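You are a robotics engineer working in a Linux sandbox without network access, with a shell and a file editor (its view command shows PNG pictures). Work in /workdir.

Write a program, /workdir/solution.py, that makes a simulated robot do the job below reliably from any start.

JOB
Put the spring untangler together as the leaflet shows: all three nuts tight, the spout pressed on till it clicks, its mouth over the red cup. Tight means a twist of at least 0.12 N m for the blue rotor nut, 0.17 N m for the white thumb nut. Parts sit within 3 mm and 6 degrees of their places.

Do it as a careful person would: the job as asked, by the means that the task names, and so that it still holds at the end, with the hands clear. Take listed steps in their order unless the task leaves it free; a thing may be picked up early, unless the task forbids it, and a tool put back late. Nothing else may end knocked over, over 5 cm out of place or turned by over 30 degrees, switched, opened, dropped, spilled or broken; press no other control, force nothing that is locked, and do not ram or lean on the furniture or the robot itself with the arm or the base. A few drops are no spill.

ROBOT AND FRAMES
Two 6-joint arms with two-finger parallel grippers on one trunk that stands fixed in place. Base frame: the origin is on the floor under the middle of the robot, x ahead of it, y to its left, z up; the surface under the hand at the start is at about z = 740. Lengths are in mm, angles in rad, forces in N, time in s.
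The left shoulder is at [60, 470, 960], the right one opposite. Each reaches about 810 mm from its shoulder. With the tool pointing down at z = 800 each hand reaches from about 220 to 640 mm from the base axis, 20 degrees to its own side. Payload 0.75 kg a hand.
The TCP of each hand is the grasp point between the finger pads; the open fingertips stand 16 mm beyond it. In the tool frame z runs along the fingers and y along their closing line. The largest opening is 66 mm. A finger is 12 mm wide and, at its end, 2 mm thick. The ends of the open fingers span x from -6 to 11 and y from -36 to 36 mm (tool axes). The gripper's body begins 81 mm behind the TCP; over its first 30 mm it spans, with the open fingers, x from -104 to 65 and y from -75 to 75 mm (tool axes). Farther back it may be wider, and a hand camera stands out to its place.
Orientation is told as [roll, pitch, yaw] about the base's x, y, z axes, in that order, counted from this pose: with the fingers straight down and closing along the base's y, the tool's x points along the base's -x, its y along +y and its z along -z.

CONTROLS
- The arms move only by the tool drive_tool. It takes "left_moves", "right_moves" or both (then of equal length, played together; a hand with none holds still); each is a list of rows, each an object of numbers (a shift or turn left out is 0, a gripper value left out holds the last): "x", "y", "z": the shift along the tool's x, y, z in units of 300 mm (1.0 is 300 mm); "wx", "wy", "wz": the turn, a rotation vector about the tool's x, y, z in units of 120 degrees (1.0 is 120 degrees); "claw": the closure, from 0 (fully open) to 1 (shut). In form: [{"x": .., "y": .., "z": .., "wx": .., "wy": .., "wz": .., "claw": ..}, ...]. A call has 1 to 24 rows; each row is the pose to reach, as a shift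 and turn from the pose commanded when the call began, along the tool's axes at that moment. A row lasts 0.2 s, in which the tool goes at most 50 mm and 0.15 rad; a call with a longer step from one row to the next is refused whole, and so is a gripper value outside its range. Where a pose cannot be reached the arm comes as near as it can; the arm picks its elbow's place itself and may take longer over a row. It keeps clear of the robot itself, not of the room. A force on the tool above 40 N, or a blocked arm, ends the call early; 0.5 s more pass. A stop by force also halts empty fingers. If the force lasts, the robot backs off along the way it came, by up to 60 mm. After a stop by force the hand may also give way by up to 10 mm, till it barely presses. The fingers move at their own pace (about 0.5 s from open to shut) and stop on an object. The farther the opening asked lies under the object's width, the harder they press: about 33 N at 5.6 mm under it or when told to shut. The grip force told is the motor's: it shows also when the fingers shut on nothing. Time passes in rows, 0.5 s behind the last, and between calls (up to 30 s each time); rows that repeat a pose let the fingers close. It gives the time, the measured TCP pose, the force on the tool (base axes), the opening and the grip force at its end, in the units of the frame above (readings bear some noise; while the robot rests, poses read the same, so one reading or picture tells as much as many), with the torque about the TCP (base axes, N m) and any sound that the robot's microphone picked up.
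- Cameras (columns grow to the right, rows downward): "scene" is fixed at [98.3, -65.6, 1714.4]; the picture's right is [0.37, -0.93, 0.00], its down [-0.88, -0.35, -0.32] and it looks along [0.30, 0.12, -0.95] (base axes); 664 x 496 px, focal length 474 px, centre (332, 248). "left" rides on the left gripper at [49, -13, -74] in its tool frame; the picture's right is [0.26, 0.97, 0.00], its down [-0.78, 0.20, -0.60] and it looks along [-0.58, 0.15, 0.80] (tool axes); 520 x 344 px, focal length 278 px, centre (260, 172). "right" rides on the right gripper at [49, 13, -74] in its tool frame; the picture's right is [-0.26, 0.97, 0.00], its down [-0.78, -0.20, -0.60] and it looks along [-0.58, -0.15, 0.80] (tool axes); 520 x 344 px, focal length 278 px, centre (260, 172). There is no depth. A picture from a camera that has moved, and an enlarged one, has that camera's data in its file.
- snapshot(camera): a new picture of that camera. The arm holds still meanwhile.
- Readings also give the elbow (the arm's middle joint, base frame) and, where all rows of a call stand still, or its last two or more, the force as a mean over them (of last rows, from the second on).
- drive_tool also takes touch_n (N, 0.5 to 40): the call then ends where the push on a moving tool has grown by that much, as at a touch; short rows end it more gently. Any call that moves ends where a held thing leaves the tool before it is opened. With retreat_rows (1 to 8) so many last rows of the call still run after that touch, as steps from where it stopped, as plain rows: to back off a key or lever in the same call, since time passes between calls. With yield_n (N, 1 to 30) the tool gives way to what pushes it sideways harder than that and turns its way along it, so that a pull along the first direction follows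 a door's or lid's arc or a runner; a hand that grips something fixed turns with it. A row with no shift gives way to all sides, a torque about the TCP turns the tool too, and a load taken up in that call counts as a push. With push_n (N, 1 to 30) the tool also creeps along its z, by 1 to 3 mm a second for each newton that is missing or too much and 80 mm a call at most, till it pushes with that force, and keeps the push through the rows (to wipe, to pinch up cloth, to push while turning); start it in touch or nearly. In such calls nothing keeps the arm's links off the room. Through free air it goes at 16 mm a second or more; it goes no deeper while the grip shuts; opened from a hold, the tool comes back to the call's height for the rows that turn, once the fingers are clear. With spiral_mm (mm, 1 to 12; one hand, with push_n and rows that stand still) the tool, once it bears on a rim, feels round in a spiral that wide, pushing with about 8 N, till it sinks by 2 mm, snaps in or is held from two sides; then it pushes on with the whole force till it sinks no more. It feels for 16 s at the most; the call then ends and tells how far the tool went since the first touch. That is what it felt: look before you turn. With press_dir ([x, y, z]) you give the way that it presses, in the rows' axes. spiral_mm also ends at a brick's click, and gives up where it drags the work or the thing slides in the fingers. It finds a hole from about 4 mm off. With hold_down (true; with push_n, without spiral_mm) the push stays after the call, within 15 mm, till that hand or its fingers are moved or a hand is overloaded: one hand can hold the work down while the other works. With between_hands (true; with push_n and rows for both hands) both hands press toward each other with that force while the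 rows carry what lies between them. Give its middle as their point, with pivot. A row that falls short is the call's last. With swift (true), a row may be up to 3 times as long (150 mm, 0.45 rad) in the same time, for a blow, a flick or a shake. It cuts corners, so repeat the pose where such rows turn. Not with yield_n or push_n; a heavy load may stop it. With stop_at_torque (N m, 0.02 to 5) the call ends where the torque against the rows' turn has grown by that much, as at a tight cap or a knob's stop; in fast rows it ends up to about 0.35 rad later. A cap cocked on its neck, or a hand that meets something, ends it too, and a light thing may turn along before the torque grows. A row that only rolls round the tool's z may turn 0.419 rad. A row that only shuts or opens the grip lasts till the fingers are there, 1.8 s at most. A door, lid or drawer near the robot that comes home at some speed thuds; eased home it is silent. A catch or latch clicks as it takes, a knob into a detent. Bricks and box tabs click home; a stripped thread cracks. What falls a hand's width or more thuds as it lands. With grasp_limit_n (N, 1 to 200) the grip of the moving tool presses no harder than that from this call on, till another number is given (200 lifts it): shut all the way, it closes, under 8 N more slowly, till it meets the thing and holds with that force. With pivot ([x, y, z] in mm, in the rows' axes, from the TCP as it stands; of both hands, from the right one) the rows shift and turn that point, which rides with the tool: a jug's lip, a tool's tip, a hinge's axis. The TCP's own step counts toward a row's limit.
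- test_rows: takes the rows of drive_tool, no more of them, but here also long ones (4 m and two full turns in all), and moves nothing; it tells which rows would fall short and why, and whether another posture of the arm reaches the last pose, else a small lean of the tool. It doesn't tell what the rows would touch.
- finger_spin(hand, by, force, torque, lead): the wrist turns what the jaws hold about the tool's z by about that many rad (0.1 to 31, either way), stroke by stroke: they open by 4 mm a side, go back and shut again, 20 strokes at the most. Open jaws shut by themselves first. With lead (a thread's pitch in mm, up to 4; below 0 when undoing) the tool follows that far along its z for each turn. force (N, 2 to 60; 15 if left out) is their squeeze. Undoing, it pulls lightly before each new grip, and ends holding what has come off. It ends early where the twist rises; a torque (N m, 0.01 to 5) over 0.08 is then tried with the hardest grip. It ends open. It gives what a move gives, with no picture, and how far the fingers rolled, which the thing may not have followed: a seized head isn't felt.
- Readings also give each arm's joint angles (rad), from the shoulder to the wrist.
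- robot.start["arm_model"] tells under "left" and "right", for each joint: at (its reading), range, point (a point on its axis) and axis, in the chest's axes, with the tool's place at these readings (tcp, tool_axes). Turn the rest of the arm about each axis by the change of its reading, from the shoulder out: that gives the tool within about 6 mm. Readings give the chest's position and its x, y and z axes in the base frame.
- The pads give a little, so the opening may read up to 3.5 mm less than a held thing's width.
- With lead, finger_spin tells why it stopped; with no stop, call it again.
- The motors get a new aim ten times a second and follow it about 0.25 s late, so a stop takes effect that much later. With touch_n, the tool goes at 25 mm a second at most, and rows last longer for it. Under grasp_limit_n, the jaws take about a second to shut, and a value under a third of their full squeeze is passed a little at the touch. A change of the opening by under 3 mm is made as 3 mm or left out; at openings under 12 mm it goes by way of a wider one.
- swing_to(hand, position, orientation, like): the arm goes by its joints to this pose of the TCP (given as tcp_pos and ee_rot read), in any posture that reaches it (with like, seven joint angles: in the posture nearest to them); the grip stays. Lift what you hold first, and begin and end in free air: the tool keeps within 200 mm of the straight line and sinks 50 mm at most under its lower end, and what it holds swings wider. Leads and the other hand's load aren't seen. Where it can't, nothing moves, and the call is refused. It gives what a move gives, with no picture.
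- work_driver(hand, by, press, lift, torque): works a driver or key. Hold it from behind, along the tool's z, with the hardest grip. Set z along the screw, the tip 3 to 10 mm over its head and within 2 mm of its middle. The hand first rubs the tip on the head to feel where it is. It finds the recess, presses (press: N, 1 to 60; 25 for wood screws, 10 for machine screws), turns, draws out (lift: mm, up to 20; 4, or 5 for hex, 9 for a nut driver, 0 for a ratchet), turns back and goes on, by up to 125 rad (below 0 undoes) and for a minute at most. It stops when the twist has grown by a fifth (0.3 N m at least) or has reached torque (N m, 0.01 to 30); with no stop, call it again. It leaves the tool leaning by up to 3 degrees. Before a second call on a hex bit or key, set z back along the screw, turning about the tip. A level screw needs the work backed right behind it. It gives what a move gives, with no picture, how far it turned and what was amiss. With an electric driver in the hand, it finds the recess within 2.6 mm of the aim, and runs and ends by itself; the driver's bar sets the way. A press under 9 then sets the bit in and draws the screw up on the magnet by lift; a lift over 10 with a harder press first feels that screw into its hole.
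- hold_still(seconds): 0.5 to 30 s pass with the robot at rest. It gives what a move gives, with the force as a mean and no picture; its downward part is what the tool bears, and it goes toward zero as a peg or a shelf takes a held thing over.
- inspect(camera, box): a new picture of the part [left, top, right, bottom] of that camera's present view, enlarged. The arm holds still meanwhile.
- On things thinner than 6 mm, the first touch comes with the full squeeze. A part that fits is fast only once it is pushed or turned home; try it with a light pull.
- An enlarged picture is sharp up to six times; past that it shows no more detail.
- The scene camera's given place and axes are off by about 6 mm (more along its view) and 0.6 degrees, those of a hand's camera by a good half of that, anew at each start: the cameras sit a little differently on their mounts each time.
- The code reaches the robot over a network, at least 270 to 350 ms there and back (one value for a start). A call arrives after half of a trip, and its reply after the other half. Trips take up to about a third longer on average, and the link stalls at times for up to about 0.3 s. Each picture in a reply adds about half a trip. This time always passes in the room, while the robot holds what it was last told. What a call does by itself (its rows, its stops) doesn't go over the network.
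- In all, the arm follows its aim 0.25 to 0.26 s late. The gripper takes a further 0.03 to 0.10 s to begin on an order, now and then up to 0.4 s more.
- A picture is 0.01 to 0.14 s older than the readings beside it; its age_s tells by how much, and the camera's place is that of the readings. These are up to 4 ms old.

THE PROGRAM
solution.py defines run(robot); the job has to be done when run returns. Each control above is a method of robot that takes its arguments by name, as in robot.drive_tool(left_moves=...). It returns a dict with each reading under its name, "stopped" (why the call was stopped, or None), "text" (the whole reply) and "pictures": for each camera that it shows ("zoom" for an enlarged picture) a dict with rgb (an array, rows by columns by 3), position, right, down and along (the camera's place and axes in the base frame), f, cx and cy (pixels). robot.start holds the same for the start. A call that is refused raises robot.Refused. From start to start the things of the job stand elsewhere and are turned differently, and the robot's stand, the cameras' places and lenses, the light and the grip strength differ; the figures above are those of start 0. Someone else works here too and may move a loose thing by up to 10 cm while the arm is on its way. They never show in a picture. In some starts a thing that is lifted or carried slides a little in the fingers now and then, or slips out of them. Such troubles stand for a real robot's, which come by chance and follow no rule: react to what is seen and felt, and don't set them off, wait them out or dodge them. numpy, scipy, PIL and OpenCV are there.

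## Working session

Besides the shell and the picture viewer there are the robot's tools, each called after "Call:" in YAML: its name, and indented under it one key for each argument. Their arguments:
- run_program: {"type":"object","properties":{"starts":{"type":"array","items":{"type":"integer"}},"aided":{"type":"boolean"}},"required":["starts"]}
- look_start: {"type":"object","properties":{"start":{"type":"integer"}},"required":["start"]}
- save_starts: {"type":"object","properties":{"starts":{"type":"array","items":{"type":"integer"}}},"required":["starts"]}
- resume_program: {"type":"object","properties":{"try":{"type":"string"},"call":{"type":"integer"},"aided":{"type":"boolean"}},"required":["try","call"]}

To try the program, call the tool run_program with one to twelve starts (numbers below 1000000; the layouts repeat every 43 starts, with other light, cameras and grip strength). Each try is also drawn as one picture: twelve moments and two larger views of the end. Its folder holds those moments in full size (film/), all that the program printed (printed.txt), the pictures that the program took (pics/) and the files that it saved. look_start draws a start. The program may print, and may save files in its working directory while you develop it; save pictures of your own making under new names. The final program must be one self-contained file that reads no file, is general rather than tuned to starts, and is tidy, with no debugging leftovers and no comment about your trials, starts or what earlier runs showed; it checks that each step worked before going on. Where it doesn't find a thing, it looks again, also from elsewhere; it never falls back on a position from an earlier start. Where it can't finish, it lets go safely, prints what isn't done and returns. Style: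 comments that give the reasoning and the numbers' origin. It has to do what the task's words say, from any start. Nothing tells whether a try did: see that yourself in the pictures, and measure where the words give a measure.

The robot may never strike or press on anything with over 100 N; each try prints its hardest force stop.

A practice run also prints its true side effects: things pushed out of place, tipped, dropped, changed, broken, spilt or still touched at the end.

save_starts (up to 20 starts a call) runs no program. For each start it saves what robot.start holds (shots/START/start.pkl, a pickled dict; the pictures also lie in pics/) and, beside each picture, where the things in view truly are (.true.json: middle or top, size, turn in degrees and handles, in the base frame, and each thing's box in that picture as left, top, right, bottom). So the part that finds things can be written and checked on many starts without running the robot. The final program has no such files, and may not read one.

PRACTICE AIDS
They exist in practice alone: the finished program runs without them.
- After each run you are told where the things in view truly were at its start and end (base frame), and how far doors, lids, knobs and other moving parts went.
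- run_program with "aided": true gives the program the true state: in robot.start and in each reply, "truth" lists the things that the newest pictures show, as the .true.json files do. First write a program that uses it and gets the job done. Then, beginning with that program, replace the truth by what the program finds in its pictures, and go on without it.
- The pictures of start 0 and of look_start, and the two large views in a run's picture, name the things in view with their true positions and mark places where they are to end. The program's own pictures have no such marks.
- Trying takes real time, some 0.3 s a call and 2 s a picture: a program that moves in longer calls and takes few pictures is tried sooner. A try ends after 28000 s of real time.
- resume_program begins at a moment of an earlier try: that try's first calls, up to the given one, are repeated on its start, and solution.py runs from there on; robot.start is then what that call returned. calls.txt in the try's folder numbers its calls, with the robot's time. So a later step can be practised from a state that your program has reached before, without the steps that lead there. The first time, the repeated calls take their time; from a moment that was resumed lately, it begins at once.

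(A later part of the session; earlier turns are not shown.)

```bash
cd /workdir && cat src/30_vision.py
```

```text
# -------------------------------------------------------------------------------------- vision

# Colours are told in log(R/G), log(B/G) and log brightness. The table's green, the commonest colour
# of any view, gives each camera's cast: neutral grey lies this far from it.
GREY_FROM_GREEN = np.array([0.24, 0.17, 0.0])
# Hue (degrees), its half width and the least strength of each paint in that plane.
PAINTS = {"orange": (-52, 16, 0.62), "red": (-8, 18, 0.5), "yellow": (-83, 12, 0.85),
          "blue": (139, 28, 0.35), "green": (-143, 20, 0.17), "wood": (-55, 18, 0.3)}
WAYS = 8                                              # edge directions that are told apart


def ramp(v, low, high):
    return np.clip((v - low) / (high - low), 0, 1)


def log_colour(rgb):
    v = np.log(cv2.GaussianBlur(rgb.astype(np.float32), (0, 0), 0.9) + 6)
    return np.dstack([v[..., 0] - v[..., 1], v[..., 2] - v[..., 1], v.mean(2)])


def table_colour(rgb):
    """The table's log colour and the share of the picture that it fills."""
    v = log_colour(rgb)
    green = (v[..., 0] < -0.07) & (v[..., 1] < -0.13) & (v[..., 2] > 3.5)
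    return (np.median(v[green], axis=0), green.mean()) if green.any() else (None, 0.0)


class Picture:
    def __init__(self, data, green, camera=None):
        self.rgb, self.f, self.green, self.camera = data["rgb"], float(data["f"]), green, camera
        self.q = self.opening = None                  # of the arm that carries the camera
        self.centre = np.array([data["cx"], data["cy"]]) - 0.5
        self.size = np.array(self.rgb.shape[1::-1])
        axes = np.array([data["right"], data["down"], data["along"]]).T
        self.told = pose(data["position"], Rotation.from_matrix(axes).as_matrix())
        self.pose = self.told                         # replaced by the calibrated pose
        self.blinds = []                              # (shape, pose in the camera's frame)
        self.cache = {}
        self.grain = float(np.median(np.linalg.norm(self.soft[2:] - self.soft[:-2], axis=2))) / 2

    @property
    def soft(self):
        """The picture smoothed; the square root evens out the grain between light and dark."""
        if "soft" not in self.cache:
            self.cache["soft"] = np.sqrt(cv2.GaussianBlur(self.rgb.astype(np.float32), (0, 0), 0.9) + 4)
        return self.cache["soft"]

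    def pixels(self, in_camera):
        return self.centre + self.f * in_camera[..., :2] / np.maximum(in_camera[..., 2:], 1.0)

    def project(self, points):
        return self.pixels(apply(inv(self.pose), points))

    def inside(self, uv, margin=3):
        return ((uv >= margin) & (uv <= self.size - 1 - margin)).all(-1)

    def colour(self, name):
        """How well each pixel matches a colour, 0 to 1."""
        if "hue" not in self.cache:
            v = log_colour(self.rgb) - (self.green + GREY_FROM_GREEN).astype(np.float32)
            self.cache["hue"] = (np.arctan2(v[..., 1], v[..., 0]) / DEG,
                                 np.hypot(v[..., 0], v[..., 1]), v[..., 2])
        if name not in self.cache:
            hue, strength, light = self.cache["hue"]

            def near(middle, width):
                return ramp(abs((hue - middle + 180) % 360 - 180), 1.4 * width, 0.8 * width)
            if name in PAINTS:
                middle, width, least = PAINTS[name]
                match = near(middle, width) * ramp(strength, 0.6 * least, 1.1 * least)
            elif name == "glass":                     # the drum turns the green behind it bluish
                match = near(172, 22) * ramp(strength, 0.07, 0.13) * ramp(strength, 0.45, 0.3)
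            else:
                low, high = {"grey": (-0.5, -0.2), "white": (-0.1, 0.3), "dark": (-0.1, -0.4)}[name]
                match = ramp(strength, 0.2, 0.11) * ramp(light, low, high)
            self.cache[name] = match.astype(np.float32)
        return self.cache[name]

    def evidence(self, blur, colours):
        """Maps of edge strength for each direction, then of the colours, at half size."""
        if "ways" not in self.cache:
            gx, gy = (cv2.Sobel(self.soft, -1, *d, ksize=5) / 128 for d in ((1, 0), (0, 1)))
            xx, xy, yy = ((a * b).sum(2) for a, b in ((gx, gx), (gx, gy), (gy, gy)))
            xx, xy, yy = (cv2.GaussianBlur(m, (0, 0), 1.0) for m in (xx, xy, yy))
            scale = xx + yy + (0.03 + 1.5 * self.grain) ** 2
            self.cache["ways"] = [
                np.maximum(((xx - yy) * c + 2 * xy * s) / scale, 0) ** 2
                for c, s in np.float32([(np.cos(a), np.sin(a)) for a in np.arange(WAYS) * 2 * PI / WAYS])]
        key = (blur, tuple(colours))
        if key not in self.cache:
            def smooth(m, sigma):
                half = cv2.resize(m.astype(np.float32), None, fx=0.5, fy=0.5,
                                  interpolation=cv2.INTER_AREA)
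                return cv2.GaussianBlur(half, (0, 0), max(sigma / 2, 0.3))
            # Busy backgrounds such as the leaflet have edges everywhere: only the excess counts.
            busy = smooth(np.mean(self.cache["ways"], axis=0), 10)
            maps = [(smooth(m, blur) - busy) * (1 + blur / 4) for m in self.cache["ways"]]
            maps += [smooth(self.colour(name), blur / 2) - 0.3 for name in colours]
            self.cache[key] = np.pad(np.array(maps), ((0, 0), (1, 1), (1, 1)))
        return self.cache[key]

    def look_up(self, maps, layer, uv):
        u = np.clip(uv[..., 0] * 0.5 + 1.25, 0, maps.shape[2] - 1).astype(np.int32)
        v = np.clip(uv[..., 1] * 0.5 + 1.25, 0, maps.shape[1] - 1).astype(np.int32)
        return maps[layer, v, u]

    def crossings(self, uv, normal, reach):
        """Edge strength along each normal, out to `reach` pixels either way."""
        steps = np.arange(-reach - 1, reach + 2)[None, :, None]
        along, total = np.c_[-normal[:, 1], normal[:, 0]], 0
        for side in (-3, -1.5, 0, 1.5, 3):
            at = (uv[:, None] + steps * normal[:, None] + side * along[:, None]).astype(np.float32)
            total = total + cv2.remap(self.soft, at[..., 0], at[..., 1], cv2.INTER_CUBIC,
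                                      borderMode=cv2.BORDER_REPLICATE)
        return np.linalg.norm(total[:, 2:] - total[:, :-2], axis=2) / 10


class Sight:
    """What one picture should show of a body: a list of (shape, pose on the body)."""

    def __init__(self, picture, body, T, others=()):
        self.picture = picture
        self.to_camera = inv(picture.pose) @ T
        eye = inv(self.to_camera)[:3, 3]
        solids = [(s, inv(A), -0.3) for s, A in body]
        solids += [(s, inv(A) @ T, 1.0) for s, A in others]
        solids += [(s, inv(A) @ self.to_camera, 1.5) for s, A in picture.blinds]

        def shown(P, own=True):
            in_camera = apply(self.to_camera, P)
            ok = (in_camera[:, 2] > 15) & picture.inside(picture.pixels(in_camera))
            for shape, A, grow in solids[0 if own else len(body):]:
                ok[ok] = ~shape.hides(apply(A, P[ok]), apply(A, eye), grow)
            return ok
        edges = [(s.edges(apply(inv(A), eye)), A) for s, A in body]
        P = np.vstack([apply(A, p) for (p, _), A in edges])
        tangents = np.vstack([t @ A[:3, :3].T for (_, t), A in edges])
        ok = shown(P)
        self.points, self.in_camera = P[ok], apply(self.to_camera, P[ok])
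        self.uv = picture.pixels(self.in_camera)
        t = picture.pixels(apply(self.to_camera, P[ok] + 0.05 * tangents[ok])) - self.uv
        self.normal = np.c_[t[:, 1], -t[:, 0]] / (np.linalg.norm(t, axis=1, keepdims=True) + 1e-12)
        spots = np.vstack([apply(A, s.spots) for s, A in body])
        facing = np.vstack([s.spot_normals @ A[:3, :3].T for s, A in body])
        any_side = ~facing.any(1)
        ok = np.where(any_side, shown(spots, own=False), shown(spots + 0.5 * facing)
                      & ((facing * (eye - spots)).sum(1) > 0.15 * norm(eye)))
        self.spots = spots[ok]
        self.colours = [c for c, k in zip(sum((s.colours for s, _ in body), []), ok) if k]

    def slopes(self):
        """Pixels that each edge point moves along its normal for a six-vector of the body."""
        c, n = self.in_camera, self.normal
        g = np.c_[n / c[:, 2:], -(n * c[:, :2]).sum(1) / c[:, 2] ** 2] @ self.to_camera[:3, :3]
        return self.picture.f * np.c_[g, np.cross(self.points, g)]

    def offsets(self, sigma):
        """Distance to the likeliest edge along each normal, and a weight (0 where none shows)."""
        reach = int(2.5 * sigma + 2)
        E = self.picture.crossings(self.uv, self.normal, reach)
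        steps, middle = np.arange(1 - reach, reach), E[:, 1:-1]
        floor = 0.015 + 1.2 * self.picture.grain
        peak = (middle >= E[:, :-2]) & (middle > E[:, 2:]) & (middle > floor)
        merit = peak * np.sqrt(np.minimum(middle, 0.5)) * np.exp(-0.5 * (steps / sigma) ** 2)
        i, j = np.arange(len(E)), merit.argmax(1)
        a, b, c = E[i, j], E[i, j + 1], E[i, j + 2]
        found = merit.max(1) > 0
        between = np.where(found, 0.5 * (a - c) / np.minimum(a - 2 * b + c, -1e-9), 0)
        return steps[j] + between, found * ramp(b, 0.5 * floor, 0.15 + 2 * floor)

    def merit(self, R, p, blur):
        """Evidence for the body moved by each of the turns R and shifts p."""
        names = sorted(set(self.colours))
        skip = max(1, len(self.points) // 220)
        n = self.normal[::skip]
        layer = np.r_[np.round(np.arctan2(n[:, 1], n[:, 0]) / PI * WAYS) % WAYS,
                      [WAYS + names.index(c) for c in self.colours]].astype(int)
        weight = np.r_[np.full(len(n), 1 / max(len(n), 1)),
                       np.full(len(self.spots), 0.6 / max(len(self.spots), 8))]
        P = np.vstack([self.points[::skip], self.spots]).astype(np.float32)
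        C = self.to_camera
        moved = P @ (C[:3, :3] @ R).transpose(0, 2, 1).astype(np.float32)
        moved += apply(C, p)[:, None].astype(np.float32)
        maps = self.picture.evidence(blur, names)
        return self.picture.look_up(maps, layer, self.picture.pixels(moved)) @ weight

    def paint_match(self):
        if not len(self.spots):
            return 0.0
        uv = self.picture.pixels(apply(self.to_camera, self.spots)).round().astype(int)
        return float(np.mean([self.picture.colour(c)[v, u] for c, (u, v) in zip(self.colours, uv)]))


class Fit:
    """A fitted pose. `edges` is the share of its edges found, `paint` that of its colours."""

    def __init__(self, T, information, edges, paint, count):
        self.T, self.information = T, information
        self.edges, self.paint, self.count = edges, paint, count
        self.merit = edges + 0.4 * paint


def settle(pictures, body, T, prior, cov, others=(), sigmas=(3, 2, 1.5, 1.2, 1)):
    """Robust least squares on the edges nearest to where the pose T puts them."""
    stiff = np.linalg.inv(cov)
    for sigma in sigmas:
        sights = [s for s in (Sight(p, body, T, others) for p in pictures) if len(s.points)]
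        if not sights:
            return Fit(T, np.zeros((6, 6)), 0.0, 0.0, 0)
        d, w = (np.concatenate(v) for v in zip(*(s.offsets(sigma) for s in sights)))
        J, x, off = np.vstack([s.slopes() for s in sights]), np.zeros(6), gap(T, prior)
        for _ in range(4):
            # Neighbouring points err together, so each counts as good to about 1.5 px only.
            weight = 0.45 * w / (1 + ((d - J @ x) / (0.6 * sigma)) ** 2)
            information = J.T @ (weight[:, None] * J)
            x = np.linalg.solve(information + stiff, J.T @ (weight * d) + stiff @ off)
        T = T @ nudge(x)
    found = np.exp(-0.5 * ((d - J @ x) / 0.9) ** 2) * np.minimum(2 * w, 1)
    return Fit(T, information, float(found.mean()), np.mean([s.paint_match() for s in sights]),
               len(d))


def fit(pictures, body, prior, cov, others=(), rivals=3):
    """The body's pose near `prior`: a population search on blurred evidence, then `settle`."""
    sights = [s for s in (Sight(p, body, prior, others) for p in pictures) if len(s.points) > 8]
    if not sights:
        return Fit(prior, np.zeros((6, 6)), 0.0, 0.0, 0)
    root = np.linalg.cholesky(cov)
    moves = np.vstack([s.slopes() for s in sights]) @ root
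    # Steps are scaled so that each direction moves the edges by about the present blur.
    power, axes = np.linalg.eigh(moves.T @ moves / len(moves))
    reach = np.sqrt(power.clip(1e-9))
    rng = np.random.default_rng(0)
    z = np.vstack([np.zeros(6), 1.3 * rng.normal(size=(min(int(60 * reach[-1]) + 200, 2500), 6))])
    for blur in [b for b in (12, 6, 3) if b < reach[-1]] + [1.5]:
        for size in (1.0, 0.6, 0.35):
            x = z @ root.T
            merit = sum(s.merit(turn(x[:, 3:]), x[:, :3], blur) for s in sights) / len(sights)
            z = z[np.argsort(0.003 * (z * z).sum(1) - merit)]
            best = []                                 # unlike leaders, so that rivals stay alive
            for candidate in z[:200]:
                if len(best) < 12 and all(norm((candidate - b) @ axes * reach) > size * blur
                                          for b in best):
                    best.append(candidate)
            best = np.array(best)
            step = np.minimum(size * blur / reach, 0.6) * rng.normal(size=(420, 6))
            parents = (len(best) * rng.random(420) ** 2).astype(int)
            z = np.vstack([best, best[parents] + step @ axes.T])
    starts = [prior @ nudge(root @ b) for b in best[:1]]
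    starts += [prior @ nudge(root @ b) for b in best[1:]
               if norm((b - best[0]) @ axes * reach) > 2][:rivals - 1]
    rough = [settle(pictures, body, T, prior, cov, others, (2.5, 1.5)) for T in starts]
    return settle(pictures, body, max(rough, key=lambda f: f.merit).T, prior, cov, others,
                  (1.5, 1.2, 1))


def tempered(name, found, prior, cov, eye):
    """One picture tells distance only by apparent size, and an edge may show 0.3 mm off. So along
    the line of sight the prior gets back some of the say that the fit has taken from it."""
    ray = apply(inv(found.T), eye) - middle_of(name, np.eye(4))
    noise = spread(0.1, 0.1)
    noise[:3, :3] += np.outer(ray, ray) * (0.6 / np.ptp(skin(name)[:, :2], axis=0).min()) ** 2
    stiff, kept = np.linalg.inv(cov), np.linalg.inv(np.eye(6) + found.information @ noise)
    return found.T @ nudge(np.linalg.solve(kept @ found.information + stiff,
                                           (np.eye(6) - kept) @ stiff @ gap(found.T, prior)))


def scan(picture, name, body, cell):
    """(merit, rest, pose) of the likeliest ways in which a thing rests with its middle in this cell."""
    middle, radius = cell.mean(0), size_of(name)
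    scale, blur = picture.f / norm(middle - picture.pose[:3, 3]), 1.2 + 0.08 * radius
    spots = np.mgrid[cell[0, 0]:cell[-1, 0]:1.4 * blur, cell[0, 1]:cell[-1, 1]:1.4 * blur,
                     TABLE:TABLE + 1].reshape(3, -1).T
    uv = picture.project(spots + UP * skin(name)[:, 2].mean() * (name != "spout"))
    spots, uv = spots[picture.inside(uv)], uv[picture.inside(uv)].astype(int)
    if name != "drum":                                # its colour depends on what is behind it
        colour = picture.colour(colour_of(name))
        near, far = (cv2.blur(colour, (int(k * radius * scale) + 1,) * 2)[uv[:, 1], uv[:, 0]]
                     for k in (1.4, 5))
        spots = spots[(near > 0.12) & ((far < 0.55) | (radius > 30))]     # else it is the leaflet
    found = []
    for number, rest in enumerate(RESTS[name] if len(spots) else []):
        still = name not in SAME and abs(rest[2, 2]) > 0.99
        for yaw in np.arange(0, 1 if still else 90 if name == "rotor" else 360, 10) * DEG:
            T = flat(*spots.mean(0)[:2], yaw) @ rest
            sight, shifts = Sight(picture, body, T), (spots - spots.mean(0))
            if len(sight.points) > 8:
                merit = sight.merit(np.eye(3)[None].repeat(len(spots), 0), shifts @ T[:3, :3],
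                                    round(blur * scale, 0) + 0.5)
                for _ in range(2):
                    k = merit.argmax()
                    found.append((merit[k], number, pose(shifts[k]) @ T))
                    merit[np.linalg.norm(spots - spots[k], axis=1) < radius] = -np.inf
    return found


def spill(picture, name, T):
    """The share of a thing's colour just outside its outline: high on a patch that is too big."""
    uv = picture.project(apply(T, skin(name))).astype(np.int32)
    outside = cv2.fillConvexPoly(np.ones(picture.rgb.shape[:2], np.uint8), cv2.convexHull(uv), 0)
    mm = cv2.distanceTransform(outside, cv2.DIST_L2, 3) * norm((T - picture.pose)[:3, 3]) / picture.f
    ring = (mm > 2) & (mm < 7)
    return float(picture.colour(colour_of(name))[ring].mean()) if ring.any() else 0.0


def alone(name):
    return [(SHAPES[name], np.eye(4))]


def seen_from(camera, T, shift, degrees):
    """What a camera's pose error means as an error of the body at T."""
    A = adjoint(inv(T) @ camera)
    return A @ spread(shift, degrees) @ A.T
```

```bash
cd /workdir && cat src/40_arm.py
```

```text
# ---------------------------------------------------------------------------------------- arms

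# What is off about an arm: six joint zeros, the shoulder's pose and the camera's pose on the hand.
ERROR_SIZE = np.r_[np.array([0.7, 0.7, 0.7, 2, 2, 2]) * DEG, [2] * 3, [0.2 * DEG] * 3,
                   [4] * 3, [0.3 * DEG] * 3]
# How far a joint stays behind its aim after a short step, and how widely it lands round that.
STICKING = np.array([0.0025, 0.016, 0.005, 0.002, 0.003, 0.003])
SCATTER = np.array([0.0016, 0.0035, 0.004, 0.0016, 0.0035, 0.0025])
STIFFNESS = np.array([43, 265, 227, 10, 37, 10.4])    # of the joints, in N m to the radian
JOINT_SETS = np.array(list(product((False, True), repeat=6))[1:])


def sag(q):
    """The shoulder and the elbow hang below their aim in proportion to the hand's lever."""
    fore = FOREARM * np.sin(q[1] + q[2]) + 90 * np.sin(q[1] + q[2] + q[4] * np.cos(q[3]))
    return np.array([0, 0.011 * (fore + UPPER_ARM * np.sin(q[1] + CRANK)), 0.008 * fore, 0, 0, 0]) / 300


class Arm:
    """One arm. Poses are true ones, by the calibration; `q` and `aim` are in the motors' terms."""

    def __init__(self, rig, hand):
        self.rig, self.hand = rig, hand
        self.errors = np.zeros(18)
        self.biases = [np.zeros(6)]                   # of the pose reading against the pictures'
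        self.claw, self.holding = 0.0, None           # holding: (part, its pose in the tool frame)
        self.note(rig.robot.start)
        self.aim = self.q - sag(self.q)

    def note(self, reply):
        if self.hand + "_tcp_pos" not in reply:
            return
        at, rot, angles, self.opening = (
            reply[f"{self.hand}_{key}"] for key in ("tcp_pos", "ee_rot", "joint angles", "opening"))
        self.force, self.torque = (np.array(reply[self.hand + k]) for k in ("_contact_force", "_ft_torque"))  #DEV
        self.read = pose(at, Rotation.from_euler("xyz", rot).as_matrix() @ DOWN)
        # The pose reading is finer than the joint readings, which only pick the branch.
        angles, bias = np.delete(angles, 2), np.mean(self.biases, axis=0)
        q = backward(self.hand, pose(at + bias[:3], turn(bias[3:]) @ self.read[:3, :3]), angles)
        self.q = angles if q is None or abs(q - angles).max() > 0.02 else q

    def joints_in(self, picture):
        return backward(self.hand, picture.told @ inv(camera_mount(self.hand)), self.q)

    def stand(self):
        at = pose(SHOULDER[self.hand])
        return at @ nudge(self.errors[6:12]) @ inv(at)

    def mount(self):
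        return camera_mount(self.hand) @ nudge(self.errors[12:])

    def tool(self, q=None):
        return self.stand() @ forward(self.hand, (self.q if q is None else q) + self.errors[:6])

    def joints(self, T, like=None):
        """The joint readings at which the tool is truly at T, or None if that is out of range."""
        q = backward(self.hand, inv(self.stand()) @ T, like)
        if q is None:
            return None
        q = q - self.errors[:6]
        return q if (q > JOINT_LOW + 0.04).all() and (q < JOINT_HIGH - 0.04).all() else None

    def play(self, aims, claw=None, **options):
        """Sends joint aims as rows, 24 to a call. Returns the last reply."""
        self.claw = self.claw if claw is None else float(claw)
        for first in range(0, len(aims), 24):
            chunk, origin = aims[first:first + 24], forward(self.hand, self.aim)
            rows = [gap(origin, forward(self.hand, q)) / ([300] * 3 + [120 * DEG] * 3) for q in chunk]
            rows = [dict(zip(("x", "y", "z", "wx", "wy", "wz"), row.tolist())) for row in rows]
            if claw is not None:
                rows = [dict(row, claw=self.claw) for row in rows]
            reply = self.rig.call("drive_tool", **{self.hand + "_moves": rows}, **options)
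            self.aim = chunk[-1]
            if reply["stopped"]:
                self.forget_aim()
                break
        return reply

    def forget_aim(self):
        """After the robot has chosen an aim itself, all that is known is that it lies near."""
        self.aim = self.q - sag(self.q)

    def relax(self):
        """Takes the aim back to where the arm is, so that it stops pushing."""
        self.ease_to(self.q - sag(self.q), 0.03)

    def bound_aim(self):
        """In free air no joint rests farther from its aim than its friction allows."""
        rest, room = self.q - sag(self.q), STICKING + 2.5 * SCATTER
        self.aim = np.clip(self.aim, rest - room, rest + room)

    def follow(self, path, speed=35.0, **options):
        """Runs through joint postures at about `speed` mm a row, easing in and out."""
        path = np.array([self.q, *path])
        poses = [forward(self.hand, q) for q in path]
        steps = np.array([gap(a, b) for a, b in zip(poses, poses[1:])])
        rows = np.maximum(np.linalg.norm(steps[:, :3], axis=1) / speed,
                          np.linalg.norm(steps[:, 3:], axis=1) / min(0.11, speed / 250))
        rows = np.r_[0, np.cumsum(rows + 1e-6)]
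        ease = np.minimum(np.arange(1, int(rows[-1]) + 4), 3.0)
        ease = np.cumsum(np.minimum(ease, ease[::-1]))
        path = np.array([np.interp(ease / ease[-1] * rows[-1], rows, joint) for joint in path.T]).T
        # Each joint's aim leads it by its friction, in the direction in which it is going.
        aims, lead = [], self.aim - self.q + sag(self.q)
        for before, q in zip([self.q, *path], path):
            going = np.minimum(abs(q - before) / 0.002, 1)
            lead = lead + going * (0.8 * STICKING * np.sign(q - before) - lead)
            aims.append(q - sag(q) + lead)
        return self.play(aims, **options)

    def straight(self, A, B, like):
        """Joint postures that take the tool along a straight line; None if one is out of range."""
        x, path = gap(A, B), []
        for t in np.linspace(0, 1, int(max(norm(x[:3]) / 15, norm(x[3:]) / 0.1)) + 2)[1:]:
            like = self.joints(A @ nudge(t * x), like)
            if like is None:
                return None
            path.append(like)
        return path

    def slide(self, T, speed=15.0, **options):
        path = self.straight(self.tool(), T, self.q)
        if path is None:
            raise Trouble(f"the {self.hand} arm can't reach along that line")
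        return self.follow(path, speed, **options)

    def home_in(self, T, point=(0, 0, 0), across=0.6, height=1.5, degrees=0.8, tries=25):
        """Trims until `point` of the tool is within these tolerances of where T has it.

        Every joint that moves lands at random within its SCATTER, so each try moves only the
        set of joints that promises the least error, and the others stay stuck where they are.
        """
        scale = 1 / np.array([across, across, height] + [degrees * DEG] * 3)
        lead = np.outer((-1, 1), STICKING)
        for _ in range(tries):
            now = self.tool()
            miss = scale * np.r_[apply(T, point) - apply(now, point),
                                 turn_of(T[:3, :3] @ now[:3, :3].T)]
            if max(norm(miss[:2]), abs(miss[2]), norm(miss[3:])) < 1:
                return True
            J = jacobian(self.hand, self.q + self.errors[:6])
            J[:3] += np.cross(J[3:].T, now[:3, :3] @ point).T
            J *= scale[:, None]
            plans = []
            for moved in JOINT_SETS:
                step = np.zeros(6)
                step[moved] = np.linalg.lstsq(J[:, moved], miss, rcond=None)[0]
                plans.append((norm(miss - J @ step) ** 2 + 0.6 * norm(J * SCATTER * moved) ** 2,
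                              step))
            step = min(plans, key=lambda plan: plan[0])[1]
            before, way, joints = self.q, (step > 0).astype(int), np.arange(6)
            aim = np.where(step != 0, before + step - sag(before) + lead[way, joints], self.aim)
            count = int(abs(step).max() / 0.02) + 1
            if self.play(list(np.linspace(self.aim, aim, count + 1)[1:]))["stopped"]:
                return False
            short = np.where(step != 0, before + step - self.q, 0)
            lead[way, joints] += 0.6 * short
            lead = np.clip(lead, -STICKING - 5 * SCATTER, STICKING + 5 * SCATTER)
        return False

    def dip(self, depth):
        """Lowers the tool by the shoulder alone, which keeps it best on its line, until it has
        sunk by `depth` or bears on something with about 3 N. Tells whether it got down."""
        lever, goal = -jacobian(self.hand, self.q)[2, 1], self.tool()[2, 3] - depth
        aim, stalls = self.aim.copy(), 0
        aim[1] = max(aim[1], (self.q - sag(self.q) + 0.6 * STICKING)[1])
        while self.tool()[2, 3] > goal and stalls < 3:
            before, aim = self.tool()[2, 3], aim + [0, 2.5 / lever, 0, 0, 0, 0]
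            if self.play([(self.aim + aim) / 2, aim])["stopped"]:
                return False
            stalls = stalls + 1 if before - self.tool()[2, 3] < 0.9 else 0
        return stalls < 3

    def pushing(self, force):
        """The aim at which the tool, held where it is by something, pushes with this force."""
        torque = force @ jacobian(self.hand, self.q)[:3] / 1000
        return self.q - sag(self.q) + torque / STIFFNESS + STICKING * np.clip(torque, -1, 1)

    def ease_to(self, aim, step=0.012, **options):
        count = int(abs(aim - self.aim).max() / step) + 1
        return self.play(list(np.linspace(self.aim, aim, count + 1)[1:]), **options)

    def open_to(self, opening, **options):
        return self.play([self.aim] * 2, claw=np.clip(1 - opening / WIDEST, 0, 1), **options)

    def roll_to(self, angle, opening=None, step=0.4, **options):
        """Turns the last joint alone, by `step` a row, after the fingers have had their time."""
        aims = list(np.linspace(self.aim, np.r_[self.aim[:5], angle],
                                int(abs(angle - self.aim[5]) / step) + 2)[1:])
        if opening is None:
            return self.play(aims, **options)
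        return self.play([self.aim] * 3 + aims, claw=1 - opening / WIDEST, **options)


class Rig:
    """The robot with its cameras, and their calibration."""

    def __init__(self, robot):
        self.robot = robot
        self.arms = {hand: Arm(self, hand) for hand in HANDS}
        self.scene_error, self.clicked = np.zeros(6), False
        # Until it has seen the table, a camera is taken to have no cast.
        self.greens = {camera: np.array([-0.24, -0.17, 4.5]) for camera in ("scene", *HANDS)}
        self.lenses = {}
        for camera, data in robot.start["pictures"].items():
            self.lenses[camera] = self.develop(camera, data)

    def call(self, name, **arguments):
        try:
            reply = getattr(self.robot, name)(**arguments)
        except self.robot.Refused as refusal:
            raise Trouble(f"{name} was refused: {refusal}") from None
        for arm in self.arms.values():
            arm.note(reply)
        heard = reply["text"].partition("heard:")[2].partition("\n")[0]
        self.clicked |= "click" in heard or "snap" in heard
        return reply

    def develop(self, camera, data):
        # Each picture has its own exposure, so the table in it is the better measure of its light.
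        green, share = table_colour(data["rgb"])
        if share > 0.1:
            self.greens[camera] = green
        green = self.greens[camera]
        picture = Picture(data, green, camera)
        if camera in self.arms:
            arm = self.arms[camera]
            picture.q, picture.opening = arm.joints_in(picture), round(arm.opening, 1)
            told = picture.told @ inv(camera_mount(camera))
            arm.biases.append(np.r_[told[:3, 3] - arm.read[:3, 3],
                                    turn_of(told[:3, :3] @ arm.read[:3, :3].T)])
        self.place(picture)
        return picture

    def place(self, picture):
        """Gives a picture its camera's calibrated pose."""
        if picture.camera in self.arms:
            arm = self.arms[picture.camera]
            picture.pose = arm.tool(picture.q) @ arm.mount()
            picture.blinds = [(fingers_shape(picture.opening), inv(arm.mount()))]
        else:
            picture.pose = picture.told @ nudge(self.scene_error)

    def snapshot(self, camera):
        return self.develop(camera, self.call("snapshot", camera=camera)["pictures"][camera])

    def camera_pose(self, camera):
        arm = self.arms.get(camera)
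        return arm.tool() @ arm.mount() if arm else self.lenses[camera].told @ nudge(self.scene_error)

    def close_up(self, camera, points, margin):
        """An enlarged picture of these points and `margin` mm round them; None if out of view."""
        lens = self.lenses[camera]
        seen = apply(inv(self.camera_pose(camera)), np.reshape(points, (-1, 3)))
        uv = lens.pixels(seen[seen[:, 2] > 20])
        if not lens.inside(uv).any():
            return None
        room = margin * lens.f / np.median(seen[:, 2].clip(20))
        low, high = np.maximum(uv.min(0) - room, 0), np.minimum(uv.max(0) + room, lens.size)
        half = lens.size / 2 * np.clip(((high - low) / lens.size).max(), 1 / 6, 1)
        if half[0] > 0.45 * lens.size[0]:
            return self.snapshot(camera)
        middle = np.clip((low + high) / 2, half, lens.size - half)
        box = [int(v) for v in (*(middle - half), *(middle + half))]
        return self.develop(camera, self.call("inspect", camera=camera, box=box)["pictures"]["zoom"])

    def calibrate(self, base_views, finger_views, base):
        """Fits the errors of both arms and of the scene camera, and the base's pose, to views of
        the base and of the fingers. A view is (picture, pose in its camera's frame, information).
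        """
        size = np.r_[ERROR_SIZE, ERROR_SIZE, [5, 5, 8], [0.6 * DEG] * 3,
                     [30, 30, 0.5], np.array([0.15, 0.15, 10]) * DEG]
        # No view counts as better than the arm's own model is: 0.2 mm and 0.08 degrees.
        roots = [np.linalg.cholesky(np.linalg.inv(np.linalg.inv(information + 1e-6 * np.eye(6))
                                                  + spread(0.2, 0.08))).T
                 for *_, information in base_views + finger_views]

        def misses(x):
            errors = x * size
            self.arms["left"].errors, self.arms["right"].errors = errors[:18], errors[18:36]
            self.scene_error, B = errors[36:42], base @ nudge(errors[42:])
            for picture, *_ in base_views:
                self.place(picture)
            gaps = [gap(picture.pose @ seen, B) for picture, seen, _ in base_views]
            gaps += [gap(self.arms[picture.camera].mount() @ seen, np.eye(4))
                     for picture, seen, _ in finger_views]
            gaps = np.array([root @ g for root, g in zip(roots, gaps)])
            return gaps, np.linalg.norm(gaps, axis=1, keepdims=True)

        x, trust = np.zeros(48), 1.0
        for _ in range(3):                            # a view that disagrees loses its say
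            x = least_squares(lambda x: np.r_[(misses(x)[0] * trust).ravel(), x], x, method="lm",
                              ftol=1e-3).x
            trust = 1 / np.hypot(1, misses(x)[1] / 5)
        return base @ nudge((x * size)[42:]), misses(x)[1].ravel()
```

```bash
cd /workdir && cat src/50_room.py src/60_bench.py
```

```text
# ------------------------------------------------------------------------------- keeping clear

@lru_cache(maxsize=None)
def gripper(opening):
    """Points on the gripper in the tool frame, each with the radius that it stands for."""
    fingers, hand = fingers_shape(opening), hand_shape().skin(13)
    near, far = fingers.skin(3), fingers.skin(7)
    fingers = np.vstack([near[near[:, 2] > -6], far[far[:, 2] <= -6]])
    return np.vstack([np.c_[fingers, np.where(fingers[:, 2] > -6, 0, 1.5)],
                      np.c_[hand, np.full(len(hand), 6.0)]])


class Room:
    """Obstacles as a cloud of points."""

    def __init__(self, *clouds):
        self.tree = cKDTree(np.vstack([[(0, 0, -1000)], *clouds]), balanced_tree=False)

    def clearance(self, T, cloud, most=20.0):
        d = self.tree.query(apply(T, cloud[:, :3]), distance_upper_bound=most + 6)[0]
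        return min(float((d - cloud[:, 3]).min()), most)


def smeared(points, mm):
    """Where a thing's points may come to lie if it ends up this far from where it is meant to."""
    return np.vstack([points[k % 2::2] + rz(k * PI / 3) @ (mm, 0, 0) for k in range(6)])


def above_table(T, cloud):
    return float((cloud[:, :3] @ T[2, :3] - cloud[:, 3]).min()) + T[2, 3] - TABLE


class Clutter:
    """Whatever has no model, as a height map. A spot is free once any camera has seen the green
    table through it, and a thing reaches up only as far as such free spots let it."""
    CELL, LEVELS = 5.0, np.arange(2.0, 270, 8)

    def __init__(self):
        self.xy = np.stack(np.mgrid[150:760:self.CELL, -600:520:self.CELL], -1)
        self.levels = np.full(self.xy.shape[:2], len(self.LEVELS))
        self.paper = np.zeros(self.levels.shape, bool)

    def carve(self, picture):
        def shows(mask, xy, z):
            seen = apply(inv(picture.pose), np.c_[xy, np.full(len(xy), TABLE + z)])
            uv = picture.pixels(seen)
            ok = (seen[:, 2] > 20) & picture.inside(uv, 0)
            ok[ok] = mask[tuple(uv[ok].round().astype(int).T[::-1])]
            return ok
        green = ndimage.binary_erosion(picture.colour("green") > 0.6)
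        for k, z in enumerate(self.LEVELS):
            cells = self.levels > k
            self.levels[cells] = np.where(shows(green, self.xy[cells], z), k, self.levels[cells])
        pale = shows(picture.colour("white") > 0.5, self.xy.reshape(-1, 2), 0)
        self.paper |= pale.reshape(self.paper.shape)

    def explain(self, points, margin=9.0):
        """Takes out the cells under a thing that has a model."""
        hull = ConvexHull(points[:, :2]).equations
        self.levels[(self.xy @ hull[:, :2].T + hull[:, 2] < margin).all(-1)] = 0

    def depth(self, free):
        return ndimage.distance_transform_edt(~free) * self.CELL

    def inland(self):
        """How far each spot lies within the table's edge. The table's side is green too, which
        puts the edge up to 10 mm too far out."""
        top = ndimage.binary_opening(self.levels == 0, np.ones((5, 5)))
        hull = ConvexHull(self.xy[top]).equations
        return -(self.xy @ hull[:, :2].T + hull[:, 2]).max(-1) - 7

    def cells(self, points):
        """Indices into the map."""
        ij = ((points[..., :2] - self.xy[0, 0]) / self.CELL).round().astype(int)
        return tuple(np.moveaxis(ij.clip(0, np.array(self.levels.shape) - 1), -1, 0))

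    def space(self, points):
        """A map of how far each spot is from these points and from the table's edge."""
        taken = np.zeros((2, *self.levels.shape), bool)
        taken[0][self.cells(points)] = taken[1][self.cells(points[points[:, 2] > TABLE + 60])] = True
        # The gripper needs more room beside tall things. Cells that were never seen to be free
        # are mostly shadows of things that have a model, so those count for less.
        return np.min([self.depth(taken[0]), self.depth(taken[1]) - 12,
                       self.depth(self.levels > 0) + 10, self.inland()], axis=0)

    def points(self):
        free, on_table = self.levels == 0, self.inland() > 5
        # The leaflets are the wide pale things; they are tents, 265 high with sides of slope 3.
        leaflet = ndimage.binary_opening(self.paper & ~free & (free.sum(0) > 10), np.ones((22, 22)))
        leaflet = ndimage.binary_dilation(leaflet, iterations=3)
        depth = self.depth(free)
        limit = np.where(leaflet, 10 + 3 * depth, np.minimum(30 + 6 * depth, 130) * on_table)
        height = np.minimum(np.r_[0, self.LEVELS + 4][self.levels], limit)
        height *= ndimage.binary_opening(~free, np.ones((2, 2)))      # single cells are grain
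        lowest = ndimage.minimum_filter(height, 3)
        out = [np.c_[self.xy[height > 0], TABLE + height[height > 0]]]
        for z in self.LEVELS:
            side = (lowest <= z) & (z < height)
            out.append(np.c_[self.xy[side], np.full(side.sum(), TABLE + z)])
        return np.vstack(out)


# The front edge of the robot's own platform, which stands 90 mm above the table.
PLATFORM = np.mgrid[150:196:9, -600:601:9, 790:836:9].reshape(3, -1).T.astype(float)


def strain(arm, T, like=None):
    """How awkward it is for the arm to hold the tool at T (inf if it can't), and the posture."""
    q = arm.joints(T, like)
    if q is None or q[4] < 0.25 or abs(q[3]) > 1.45 or abs(q[5]) > 2.9:
        return np.inf, None
    # Near full stretch the arm's friction is felt many times over along its reach.
    stretch = norm(T[:3, 3] - HAND * T[:3, 2] - SHOULDER[arm.hand])
    if stretch > 597:
        return np.inf, None
    lean = np.arccos(np.clip(-T[2, 2], -1, 1))
    return ((max(stretch - 500, 0) / 45) ** 2 + (lean / 0.55) ** 2 + q[3] ** 2
            + (q[5] / 3.5) ** 2), q


def backed(T, distance):
    return T @ pose((0, 0, -distance))


def raised(T, height):
    return pose((0, 0, height)) @ T


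def route(arm, goal, room, cloud):
    """Joint postures to `goal` by the lowest way that keeps 20 mm clear, or less near its ends;
    and by how much the best way falls short of that."""
    def lifted(q, height):
        T = arm.tool(q)
        if T[2, 3] >= height:
            return []
        inward = np.r_[unit((SHOULDER[arm.hand] - T[:3, 3])[:2]), 0]
        path = []
        for z in np.linspace(T[2, 3], height, int((height - T[2, 3]) / 50) + 2)[1:]:
            for pull in range(0, 200, 10):            # high up, the arm doesn't reach as far out
                up = pose(pull * inward + (z - T[2, 3]) * UP) @ T
                if norm(up[:3, 3] - HAND * up[:3, 2] - SHOULDER[arm.hand]) < 598:
                    break
            q = arm.joints(up, q)
            if q is None:
                break
            path.append(q)
        return path

    def clear(q):
        T = arm.tool(q)
        return min(room.clearance(T, cloud), above_table(T, cloud))
    ends = [(arm.tool(q), clear(q) - 2) for q in (arm.q, goal)]
    best = -np.inf, None
    for height in (0, 840, 890, 940, 990, 1040, 1100, 1160):
        corners = [arm.q, *lifted(arm.q, height), *lifted(goal, height)[::-1], goal]
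        path = [q for a, b in zip(corners, corners[1:])
                for q in np.linspace(a, b, int(abs((b - a) * (3, 3, 2, 1, 1, 0.6)).max() / 0.1) + 2)[1:]]
        spare = 0.0
        for q in path:
            wanted = min([19] + [c + 0.2 * norm(arm.tool(q)[:3, 3] - T[:3, 3]) for T, c in ends])
            spare = min(spare, clear(q) - wanted)
            if spare < best[0]:
                break
        if spare > best[0]:
            best = spare, path
        if spare >= 0:
            break
    return best[1], -best[0]


# ------------------------------------------------------------------------- moving and looking

PARKED = {hand: pose((250, -400 * MIRROR[hand], 1100), DOWN) for hand in HANDS}
# The table within the arms' reach, in cells that one enlarged picture shows sharply enough.
CELLS = [np.array([(x + dx, y + dy, TABLE) for dx, dy in product((0, 160), (0, 190))])
         for x, y in product(range(190, 660, 160), range(-370, 380, 190))]
LOOKOUTS = [np.array([x, y, TABLE]) for y, x in product((30, 240, -200), (530, 320))]


def log(*words):
    print(*words, flush=True)


class Bench:
    """What is known of the table, how the arms move over it, and how things are found on it."""

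    def __init__(self, robot):
        self.rig = Rig(robot)
        self.arms = self.rig.arms
        self.base, self.board, self.parts = Part("base"), Part("board"), make_parts()
        self.clutter = Clutter()
        self.clutter.carve(self.rig.lenses["scene"])
        self.course = []                              # poses that the base is about to go through
        self.mirages = []                             # where a close look didn't find a part
        self.doubts = set()                           # to be told at the end
        self.rng, self.calibrated = np.random.default_rng(0), False

    # What stands where.

    def holder(self, part):
        return next((a for a in self.arms.values() if a.holding and a.holding[0] is part), None)

    def other(self, arm):
        return next(a for a in self.arms.values() if a is not arm)

    def loose(self):
        return [p for p in self.parts if not p.fitted and p.T is not None and not self.holder(p)]

    def body(self, part):
        """A part's shape; for the base, together with all that has been fitted to it."""
        return alone(part.name) + [(p.shape, raised(p.place, p.height)) for p in self.parts
                                   if p.fitted and part is self.base]

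    def things(self, without=()):
        """(part, pose) of all that has a model and isn't in a hand."""
        things = [(p, p.T) for p in (self.base, self.board, *self.loose()) if p.T is not None]
        if self.base not in without:
            things += [(p, self.base.T @ raised(p.place, p.height)) for p in self.parts if p.fitted]
        return [(p, T) for p, T in things if p not in without]

    def room(self, without=(), extra=()):
        return Room(self.clutter.points(), PLATFORM, *extra,
                    *(apply(T, skin(p.name)) for p, T in self.things(without)))

    def site(self):
        """Where the base is going to stand."""
        return self.course[-1] if self.course else self.base.T

    def later_room(self, part, without=(), extra=()):
        """The room as it will be when this part's turn comes."""
        turns = [k for k, p in enumerate(self.parts) if p.name == part.name]
        built = [apply(self.site() @ p.place, skin(p.name)) for p in self.parts[:turns[-1]]]
        built.append(smeared(apply(self.site(), skin("base")), 8 * bool(self.course)))
        return self.room([part, self.base, *self.parts[:turns[0]], *without], [*built, *extra])

    def load(self, arm):
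        """The gripper's points and those of what it holds."""
        cloud = gripper(round(arm.opening))
        if arm.holding:
            part, H = arm.holding
            points = apply(H, skin(part.name)[::5])
            cloud = np.vstack([cloud, np.c_[points, np.ones(len(points))]])
        return cloud

    def outline(self, arm):
        return apply(arm.tool(), self.load(arm)[:, :3])

    # Moving.

    def checked(self, arm, reply):
        if arm.holding:
            self.feel_held(arm)
        if reply["stopped"]:
            raise Trouble(f"the {arm.hand} arm was stopped: {reply['stopped']}")

    def feel_held(self, arm):
        """The fingers close up when a thing leaves them."""
        part = arm.holding[0]
        if arm.opening < max(0.3, 0.5 * part.hold.width - 2):
            arm.holding, part.T = None, None
            arm.open_to(30, grasp_limit_n=200)
            raise Trouble(f"the {part.name} has slipped out of the fingers")

    def travel(self, arm, T):
        other, parking = self.other(arm), T is PARKED[arm.hand]
        if not parking and not other.holding:
            self.park(other)
        goal = arm.joints(T)
        if goal is None:
            raise Trouble(f"the {arm.hand} arm can't reach there")
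        room = self.room(extra=[self.outline(other)])
        path, short = route(arm, goal, room, self.load(arm))
        if short > 9 and not parking:
            raise Trouble(f"the {arm.hand} arm has no clear way")
        self.checked(arm, arm.follow(path, speed=26.0 if arm.holding or short > 9 else 36.0))
        arm.bound_aim()

    def park(self, arm):
        if norm(gap(arm.tool(), PARKED[arm.hand])[:3]) > 60:
            self.travel(arm, PARKED[arm.hand])

    def slide(self, arm, T, speed=12.0):
        self.checked(arm, arm.slide(T, speed))

    def lower(self, arm, T):
        """Goes down to T in short stages, or until the hand stops following.

        The joints are soft, so an aim a few mm beyond a contact presses with a few newtons.
        """
        stalls = 0
        for _ in range(14):
            left = (arm.tool() - T)[2, 3]
            if left < 0.5 or stalls == 2:
                break
            self.slide(arm, raised(T, left - min(7.0, left + 2) - 2 * stalls), speed=3.0)
            stalls = stalls + 1 if left - (arm.tool() - T)[2, 3] < 0.8 else 0

    def viewpoints(self, arm, target, count):
        """Postures high over the table from which the target shows just beyond the fingers."""
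        mount, room, found = camera_mount(arm.hand), self.room(), []
        ray = mount[:3, :3] @ unit((0, -0.22, 1))
        for _ in range(20000):
            eye = self.rng.uniform((240, -330, 1030), (560, 330, 1160))
            R, sight = rz(self.rng.uniform(-PI, PI)) @ DOWN, unit(target - eye)
            R = turn(unit(np.cross(R @ ray, sight)) * np.arccos(R @ ray @ sight)) @ R
            T = pose(eye - R @ mount[:3, 3], R)
            cost, q = strain(arm, T)
            if cost < 6 and T[2, 3] > 970 and room.clearance(T, self.load(arm), 45) > 40:
                found.append(q)
                if len(found) == count:
                    return np.array(found)
        raise Trouble(f"the {arm.hand} arm has nowhere to look from")

    def look_from_above(self, arm, target):
        """Each time from a new place: the nearest to the target of a few."""
        tools = [arm.tool(q) for q in self.viewpoints(arm, target, 4)]
        self.travel(arm, min(tools, key=lambda T: norm(T[:3, 3] - target)))

    # Looking at a thing that is believed to be somewhere.

    def close_view(self, camera, part, T, cov, margin):
        """A new close-up and the part fitted to it."""
        picture = self.rig.close_up(camera, apply(T, skin(part.name)[::20]), margin)
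        if picture is None:
            return None, Fit(T, np.zeros((6, 6)), 0.0, 0.0, 0)
        others = [(p.shape, A) for p, A in self.things([part]) if norm((A - T)[:3, 3]) < 200]
        for arm in self.arms.values():
            if arm.holding and arm.holding[0] is not part:
                others.append((arm.holding[0].shape, arm.tool() @ arm.holding[1]))
            if arm.holding and arm.hand != camera:
                others.append((fingers_shape(round(arm.opening)), arm.tool()))
        # The rotor's disc fits at any turn, so its blades are tried all round.
        turns = ROUND[:6] if part.name == "rotor" and part in self.loose() else ROUND[:1]
        T, found = max(((T @ S, fit([picture], self.body(part), T @ S, cov, others)) for S in turns),
                       key=lambda tried: tried[1].edges + 0.02 * np.allclose(tried[0], T))
        found.T = tempered(part.name, found, T, cov, picture.pose[:3, 3])
        return picture, found

    def look_at(self, arm, part, shift):
        """Brings a loose part's pose up to date."""
        if part is self.base:
            return self.check_base(arm, shift)
        for cov, margin in ((resting(part, part.T, shift), 6 + 2 * shift),
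                            (resting(part, part.T, 9, height=7, tilt=5), 30)):
            found = self.close_view(arm.hand, part, part.T, cov, margin)[1]
            if convincing(part.name, found):
                part.T = levelled(part.name, found.T)
                return
        self.mirages.append((part.name, middle_of(part.name, part.T)))
        part.T = None
        raise Trouble(f"the {part.name} isn't where it was")

    def look_at_base(self, arm, shift):
        """Fits the base to new pictures until it holds still; tells whether it showed."""
        for _ in range(5):
            before, cov = self.base.T, spread([shift, shift, 0.2], [0.1, 0.1, 0.7 * shift])
            found = self.close_view(arm.hand, self.base, before, cov, 3 * shift)[1]
            if found.edges < 0.48 or found.count < 60:
                return False
            # It stands level on the table, and what counts is where its upper end is.
            self.base.T = flat(*apply(found.T, 90 * UP)[:2], yaw_of(found.T), before[2, 3])
            moved = norm(gap(before, self.base.T) * (1, 1, 0, 0, 0, 80))
            if max(shift, moved) < 2:
                break
            shift = max(min(shift, moved / 2), 0.8)
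        return True

    def check_base(self, arm, shift):
        """Brings the base's pose up to date; if it doesn't show from here, the hand goes up."""
        if not self.look_at_base(arm, shift):
            self.find_base(arm)

    def find_base(self, arm):
        """From above all of the base shows, so that a wrong match is told from the right one."""
        for k in range(5):
            if k == 2 and self.search([self.base]):
                break
            self.look_from_above(arm, apply(self.base.T, (34, 0, 90)))
            if self.look_at_base(arm, 9.0):
                return
        raise Trouble("the base is nowhere to be seen")

    def measure_held(self, arm, camera=None):
        """Finds how the part really lies in the fingers; tells whether it showed."""
        self.feel_held(arm)
        part, H = arm.holding
        T, pads = arm.tool() @ H, arm.tool() @ pose((PAD_X, 0, 10))
        # It can slide and turn between the pads far more than across them.
        for shift, degrees in (((1.2, 0.5, 1.2), (2, 3, 2)), ((4, 1, 4), (5, 14, 6))):
            cov = spinless(part, seen_from(pads, T, shift, degrees))
            picture, found = self.close_view(camera or arm.hand, part, T, cov, 8 + 3 * shift[0])
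            if found.count >= 20 and found.edges > 0.45:
                arm.holding = part, inv(arm.tool(None if camera else picture.q)) @ found.T
                return True
        return False

    # Searching the table.

    def grounded(self, part, T, eye):
        """One view tells little of distance: T is moved along the line of sight until the thing
        rests on the table, the peg board or the base's plate."""
        points = apply(T, skin(part.name))
        floor = np.full(len(points), TABLE)
        for slab, top in ((self.board, 12), (self.base, 10)):
            if slab.T is not None and part in self.parts:
                normals, limits, _ = slab.shape.blocks[0]
                below = apply(inv(slab.T), points) * (1, 1, 0) + 5 * UP
                floor[(below @ normals.T < limits - 3).all(1)] = TABLE + top
        ray = eye - middle_of(part.name, T)
        return pose(ray / ray[2] * (floor - points[:, 2]).max()) @ T

    def identify(self, camera, part, guesses):
        """Tries the best guesses for each resting attitude on close-ups; the winner or None."""
        name, size, tried, best = part.name, size_of(part.name), [], (0.72, None)
        alike = Room(*(apply(T, skin(p.name)) for p, T in self.things([part])
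                       if colour_of(p.name) == colour_of(name) and p in self.parts))
        # From afar, the same thing would be mistaken for the part again.
        wrong = [at for kind, at in self.mirages if kind == name and camera == "scene"]
        guesses = sorted((guess for guess in guesses
                          if all(norm(middle_of(name, guess[2]) - at) > 12 for at in wrong)),
                         key=lambda guess: -guess[0])
        for merit, rest, T in guesses:
            middle, near = middle_of(name, T), [at for k, at in tried if k == rest]
            if (merit < 0.55 * guesses[0][0] or len(near) == (2 if rest else 4)
                    or any(norm(middle - at) < size for at in near)
                    or alike.tree.query(middle)[0] < 8.5):
                continue
            tried.append((rest, middle))
            T = self.grounded(part, T, self.rig.camera_pose(camera)[:3, 3])
            cov = resting(part, T, 2 + 0.06 * size, height=3, tilt=14 if name == "spout" else 1)
            picture, found = self.close_view(camera, part, T, cov, 14)
            if name == "spout":                       # its outline changes as it tilts
                picture, found = self.close_view(camera, part, found.T, 0.4 * cov, 14)
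            if convincing(name, found):
                # Upside down, a thing shows only some of the same edges, and those fit as well.
                merit = found.merit + 0.12 * (rest == 0) - 0.6 * spill(picture, name, found.T)
                if merit > best[0]:
                    best = merit, self.grounded(part, levelled(name, found.T), picture.pose[:3, 3])
        return best[1]

    def search(self, parts):
        """Looks for things all over the table, with the scene camera and then with the hands'
        from one place after another. Returns those that it doesn't find."""
        # What may lie on top of others, or carry them, comes first.
        missing = sorted(parts, key=lambda part: part.name not in ("base", "board", "spout"))
        for target in [None, *LOOKOUTS]:
            if not missing:
                break
            if target is None:
                camera, cells = "scene", CELLS
                for arm in self.arms.values():
                    self.park(arm)
            else:
                arm = self.arms[HANDS[int(target[1] < 0)]]
                arm = self.other(arm) if arm.holding else arm
                camera, cells = arm.hand, [c for c in CELLS if norm(c.mean(0) - target) < 240]
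                self.look_from_above(arm, target)
                arm.open_to(WIDEST)
            guesses = {part.name: [] for part in missing}
            for cell in cells:
                picture = self.rig.close_up(camera, np.vstack([cell, cell + 50 * UP]), 30)
                if picture is not None:
                    self.clutter.carve(picture)
                    for name, part in {part.name: part for part in missing}.items():
                        guesses[name] += scan(picture, name, self.body(part), cell)
            for part in missing[:]:
                T = self.identify(camera, part, guesses[part.name])
                if T is not None:
                    part.T = T
                    self.clutter.explain(apply(T, skin(part.name)))
                    missing.remove(part)
        return missing

    # Calibration.

    def base_view(self, picture, shift, degrees):
        """The base as a camera that may be this far off shows it, first wide, then enlarged."""
        B = self.base.T
        cov = seen_from(picture.pose, B, shift, degrees) + spread((10, 10, 3), (0.5, 0.5, 2))
        found = fit([picture], alone("base"), B, cov)
        picture.cache.clear()
        if found.edges > 0.45:
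            picture = self.rig.close_up(picture.camera, apply(found.T, skin("base")[::50]), 10)
            found = fit([picture], alone("base"), found.T,
                        np.linalg.inv(0.1 * found.information + np.linalg.inv(cov)))
            picture.cache.clear()
            if found.edges > 0.58:
                return [(picture, inv(picture.pose) @ found.T, found.information)]
        return []

    def finger_view(self, arm, picture):
        tool, blinds, picture.blinds = arm.tool(picture.q), picture.blinds, []
        found = fit([picture], [(fingers_shape(picture.opening), np.eye(4))], tool,
                    seen_from(picture.pose, tool, 4, 0.3) + spread(0.01, 0.01))
        picture.blinds = blinds
        return [(picture, inv(picture.pose) @ found.T, found.information)] * (found.edges > 0.85)

    def calibrate(self):
        """Each hand camera looks at the base from eight sides, and at its own fingers."""
        if self.search([self.base]):
            raise Trouble("the base is nowhere to be seen")
        scene_views, base_views, finger_views, wide = [], [], [], []
        for arm in self.arms.values():
            postures = self.viewpoints(arm, apply(self.base.T, (34, 0, 70)), 120)
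            scaled, chosen, views = postures / postures.std(0), [0], []
            while len(chosen) < 8:                    # as unlike as can be
                apart = np.linalg.norm(scaled[:, None] - scaled[chosen], axis=2).min(1)
                chosen.append(apart.argmax())
            for k, q in enumerate(sorted(postures[chosen], key=lambda q: q[5])):
                # An arm may be in the scene camera's way, so it tries until it has a good view.
                scene_views = scene_views or self.base_view(self.rig.snapshot("scene"), 6, 0.6)
                self.travel(arm, arm.tool(q))
                arm.open_to((WIDEST, 48)[k % 2])
                wide.append(self.rig.snapshot(arm.hand))
                finger_views += self.finger_view(arm, wide[-1])
                views += self.base_view(wide[-1], 8, 2.5)
            if len(views) < 6:
                raise Trouble(f"the {arm.hand} camera doesn't make out the base")
            base_views += views
        self.base.T, misses = self.rig.calibrate(scene_views + base_views, finger_views, self.base.T)
        log(f"calibrated on {len(scene_views)} + {len(base_views)} + {len(finger_views)} views, "
            f"which miss by {np.median(misses):.1f} to {misses.max():.1f} standard deviations")
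        if np.quantile(misses, 0.8) > 6:
            raise Trouble("the views of the base disagree")
        self.clutter, self.calibrated = Clutter(), True
        for picture in wide:
            self.rig.place(picture)
            self.clutter.carve(picture)
            picture.cache.clear()
        self.clutter.carve(self.rig.snapshot("scene"))
        self.clutter.explain(apply(self.base.T, skin("base")))
```

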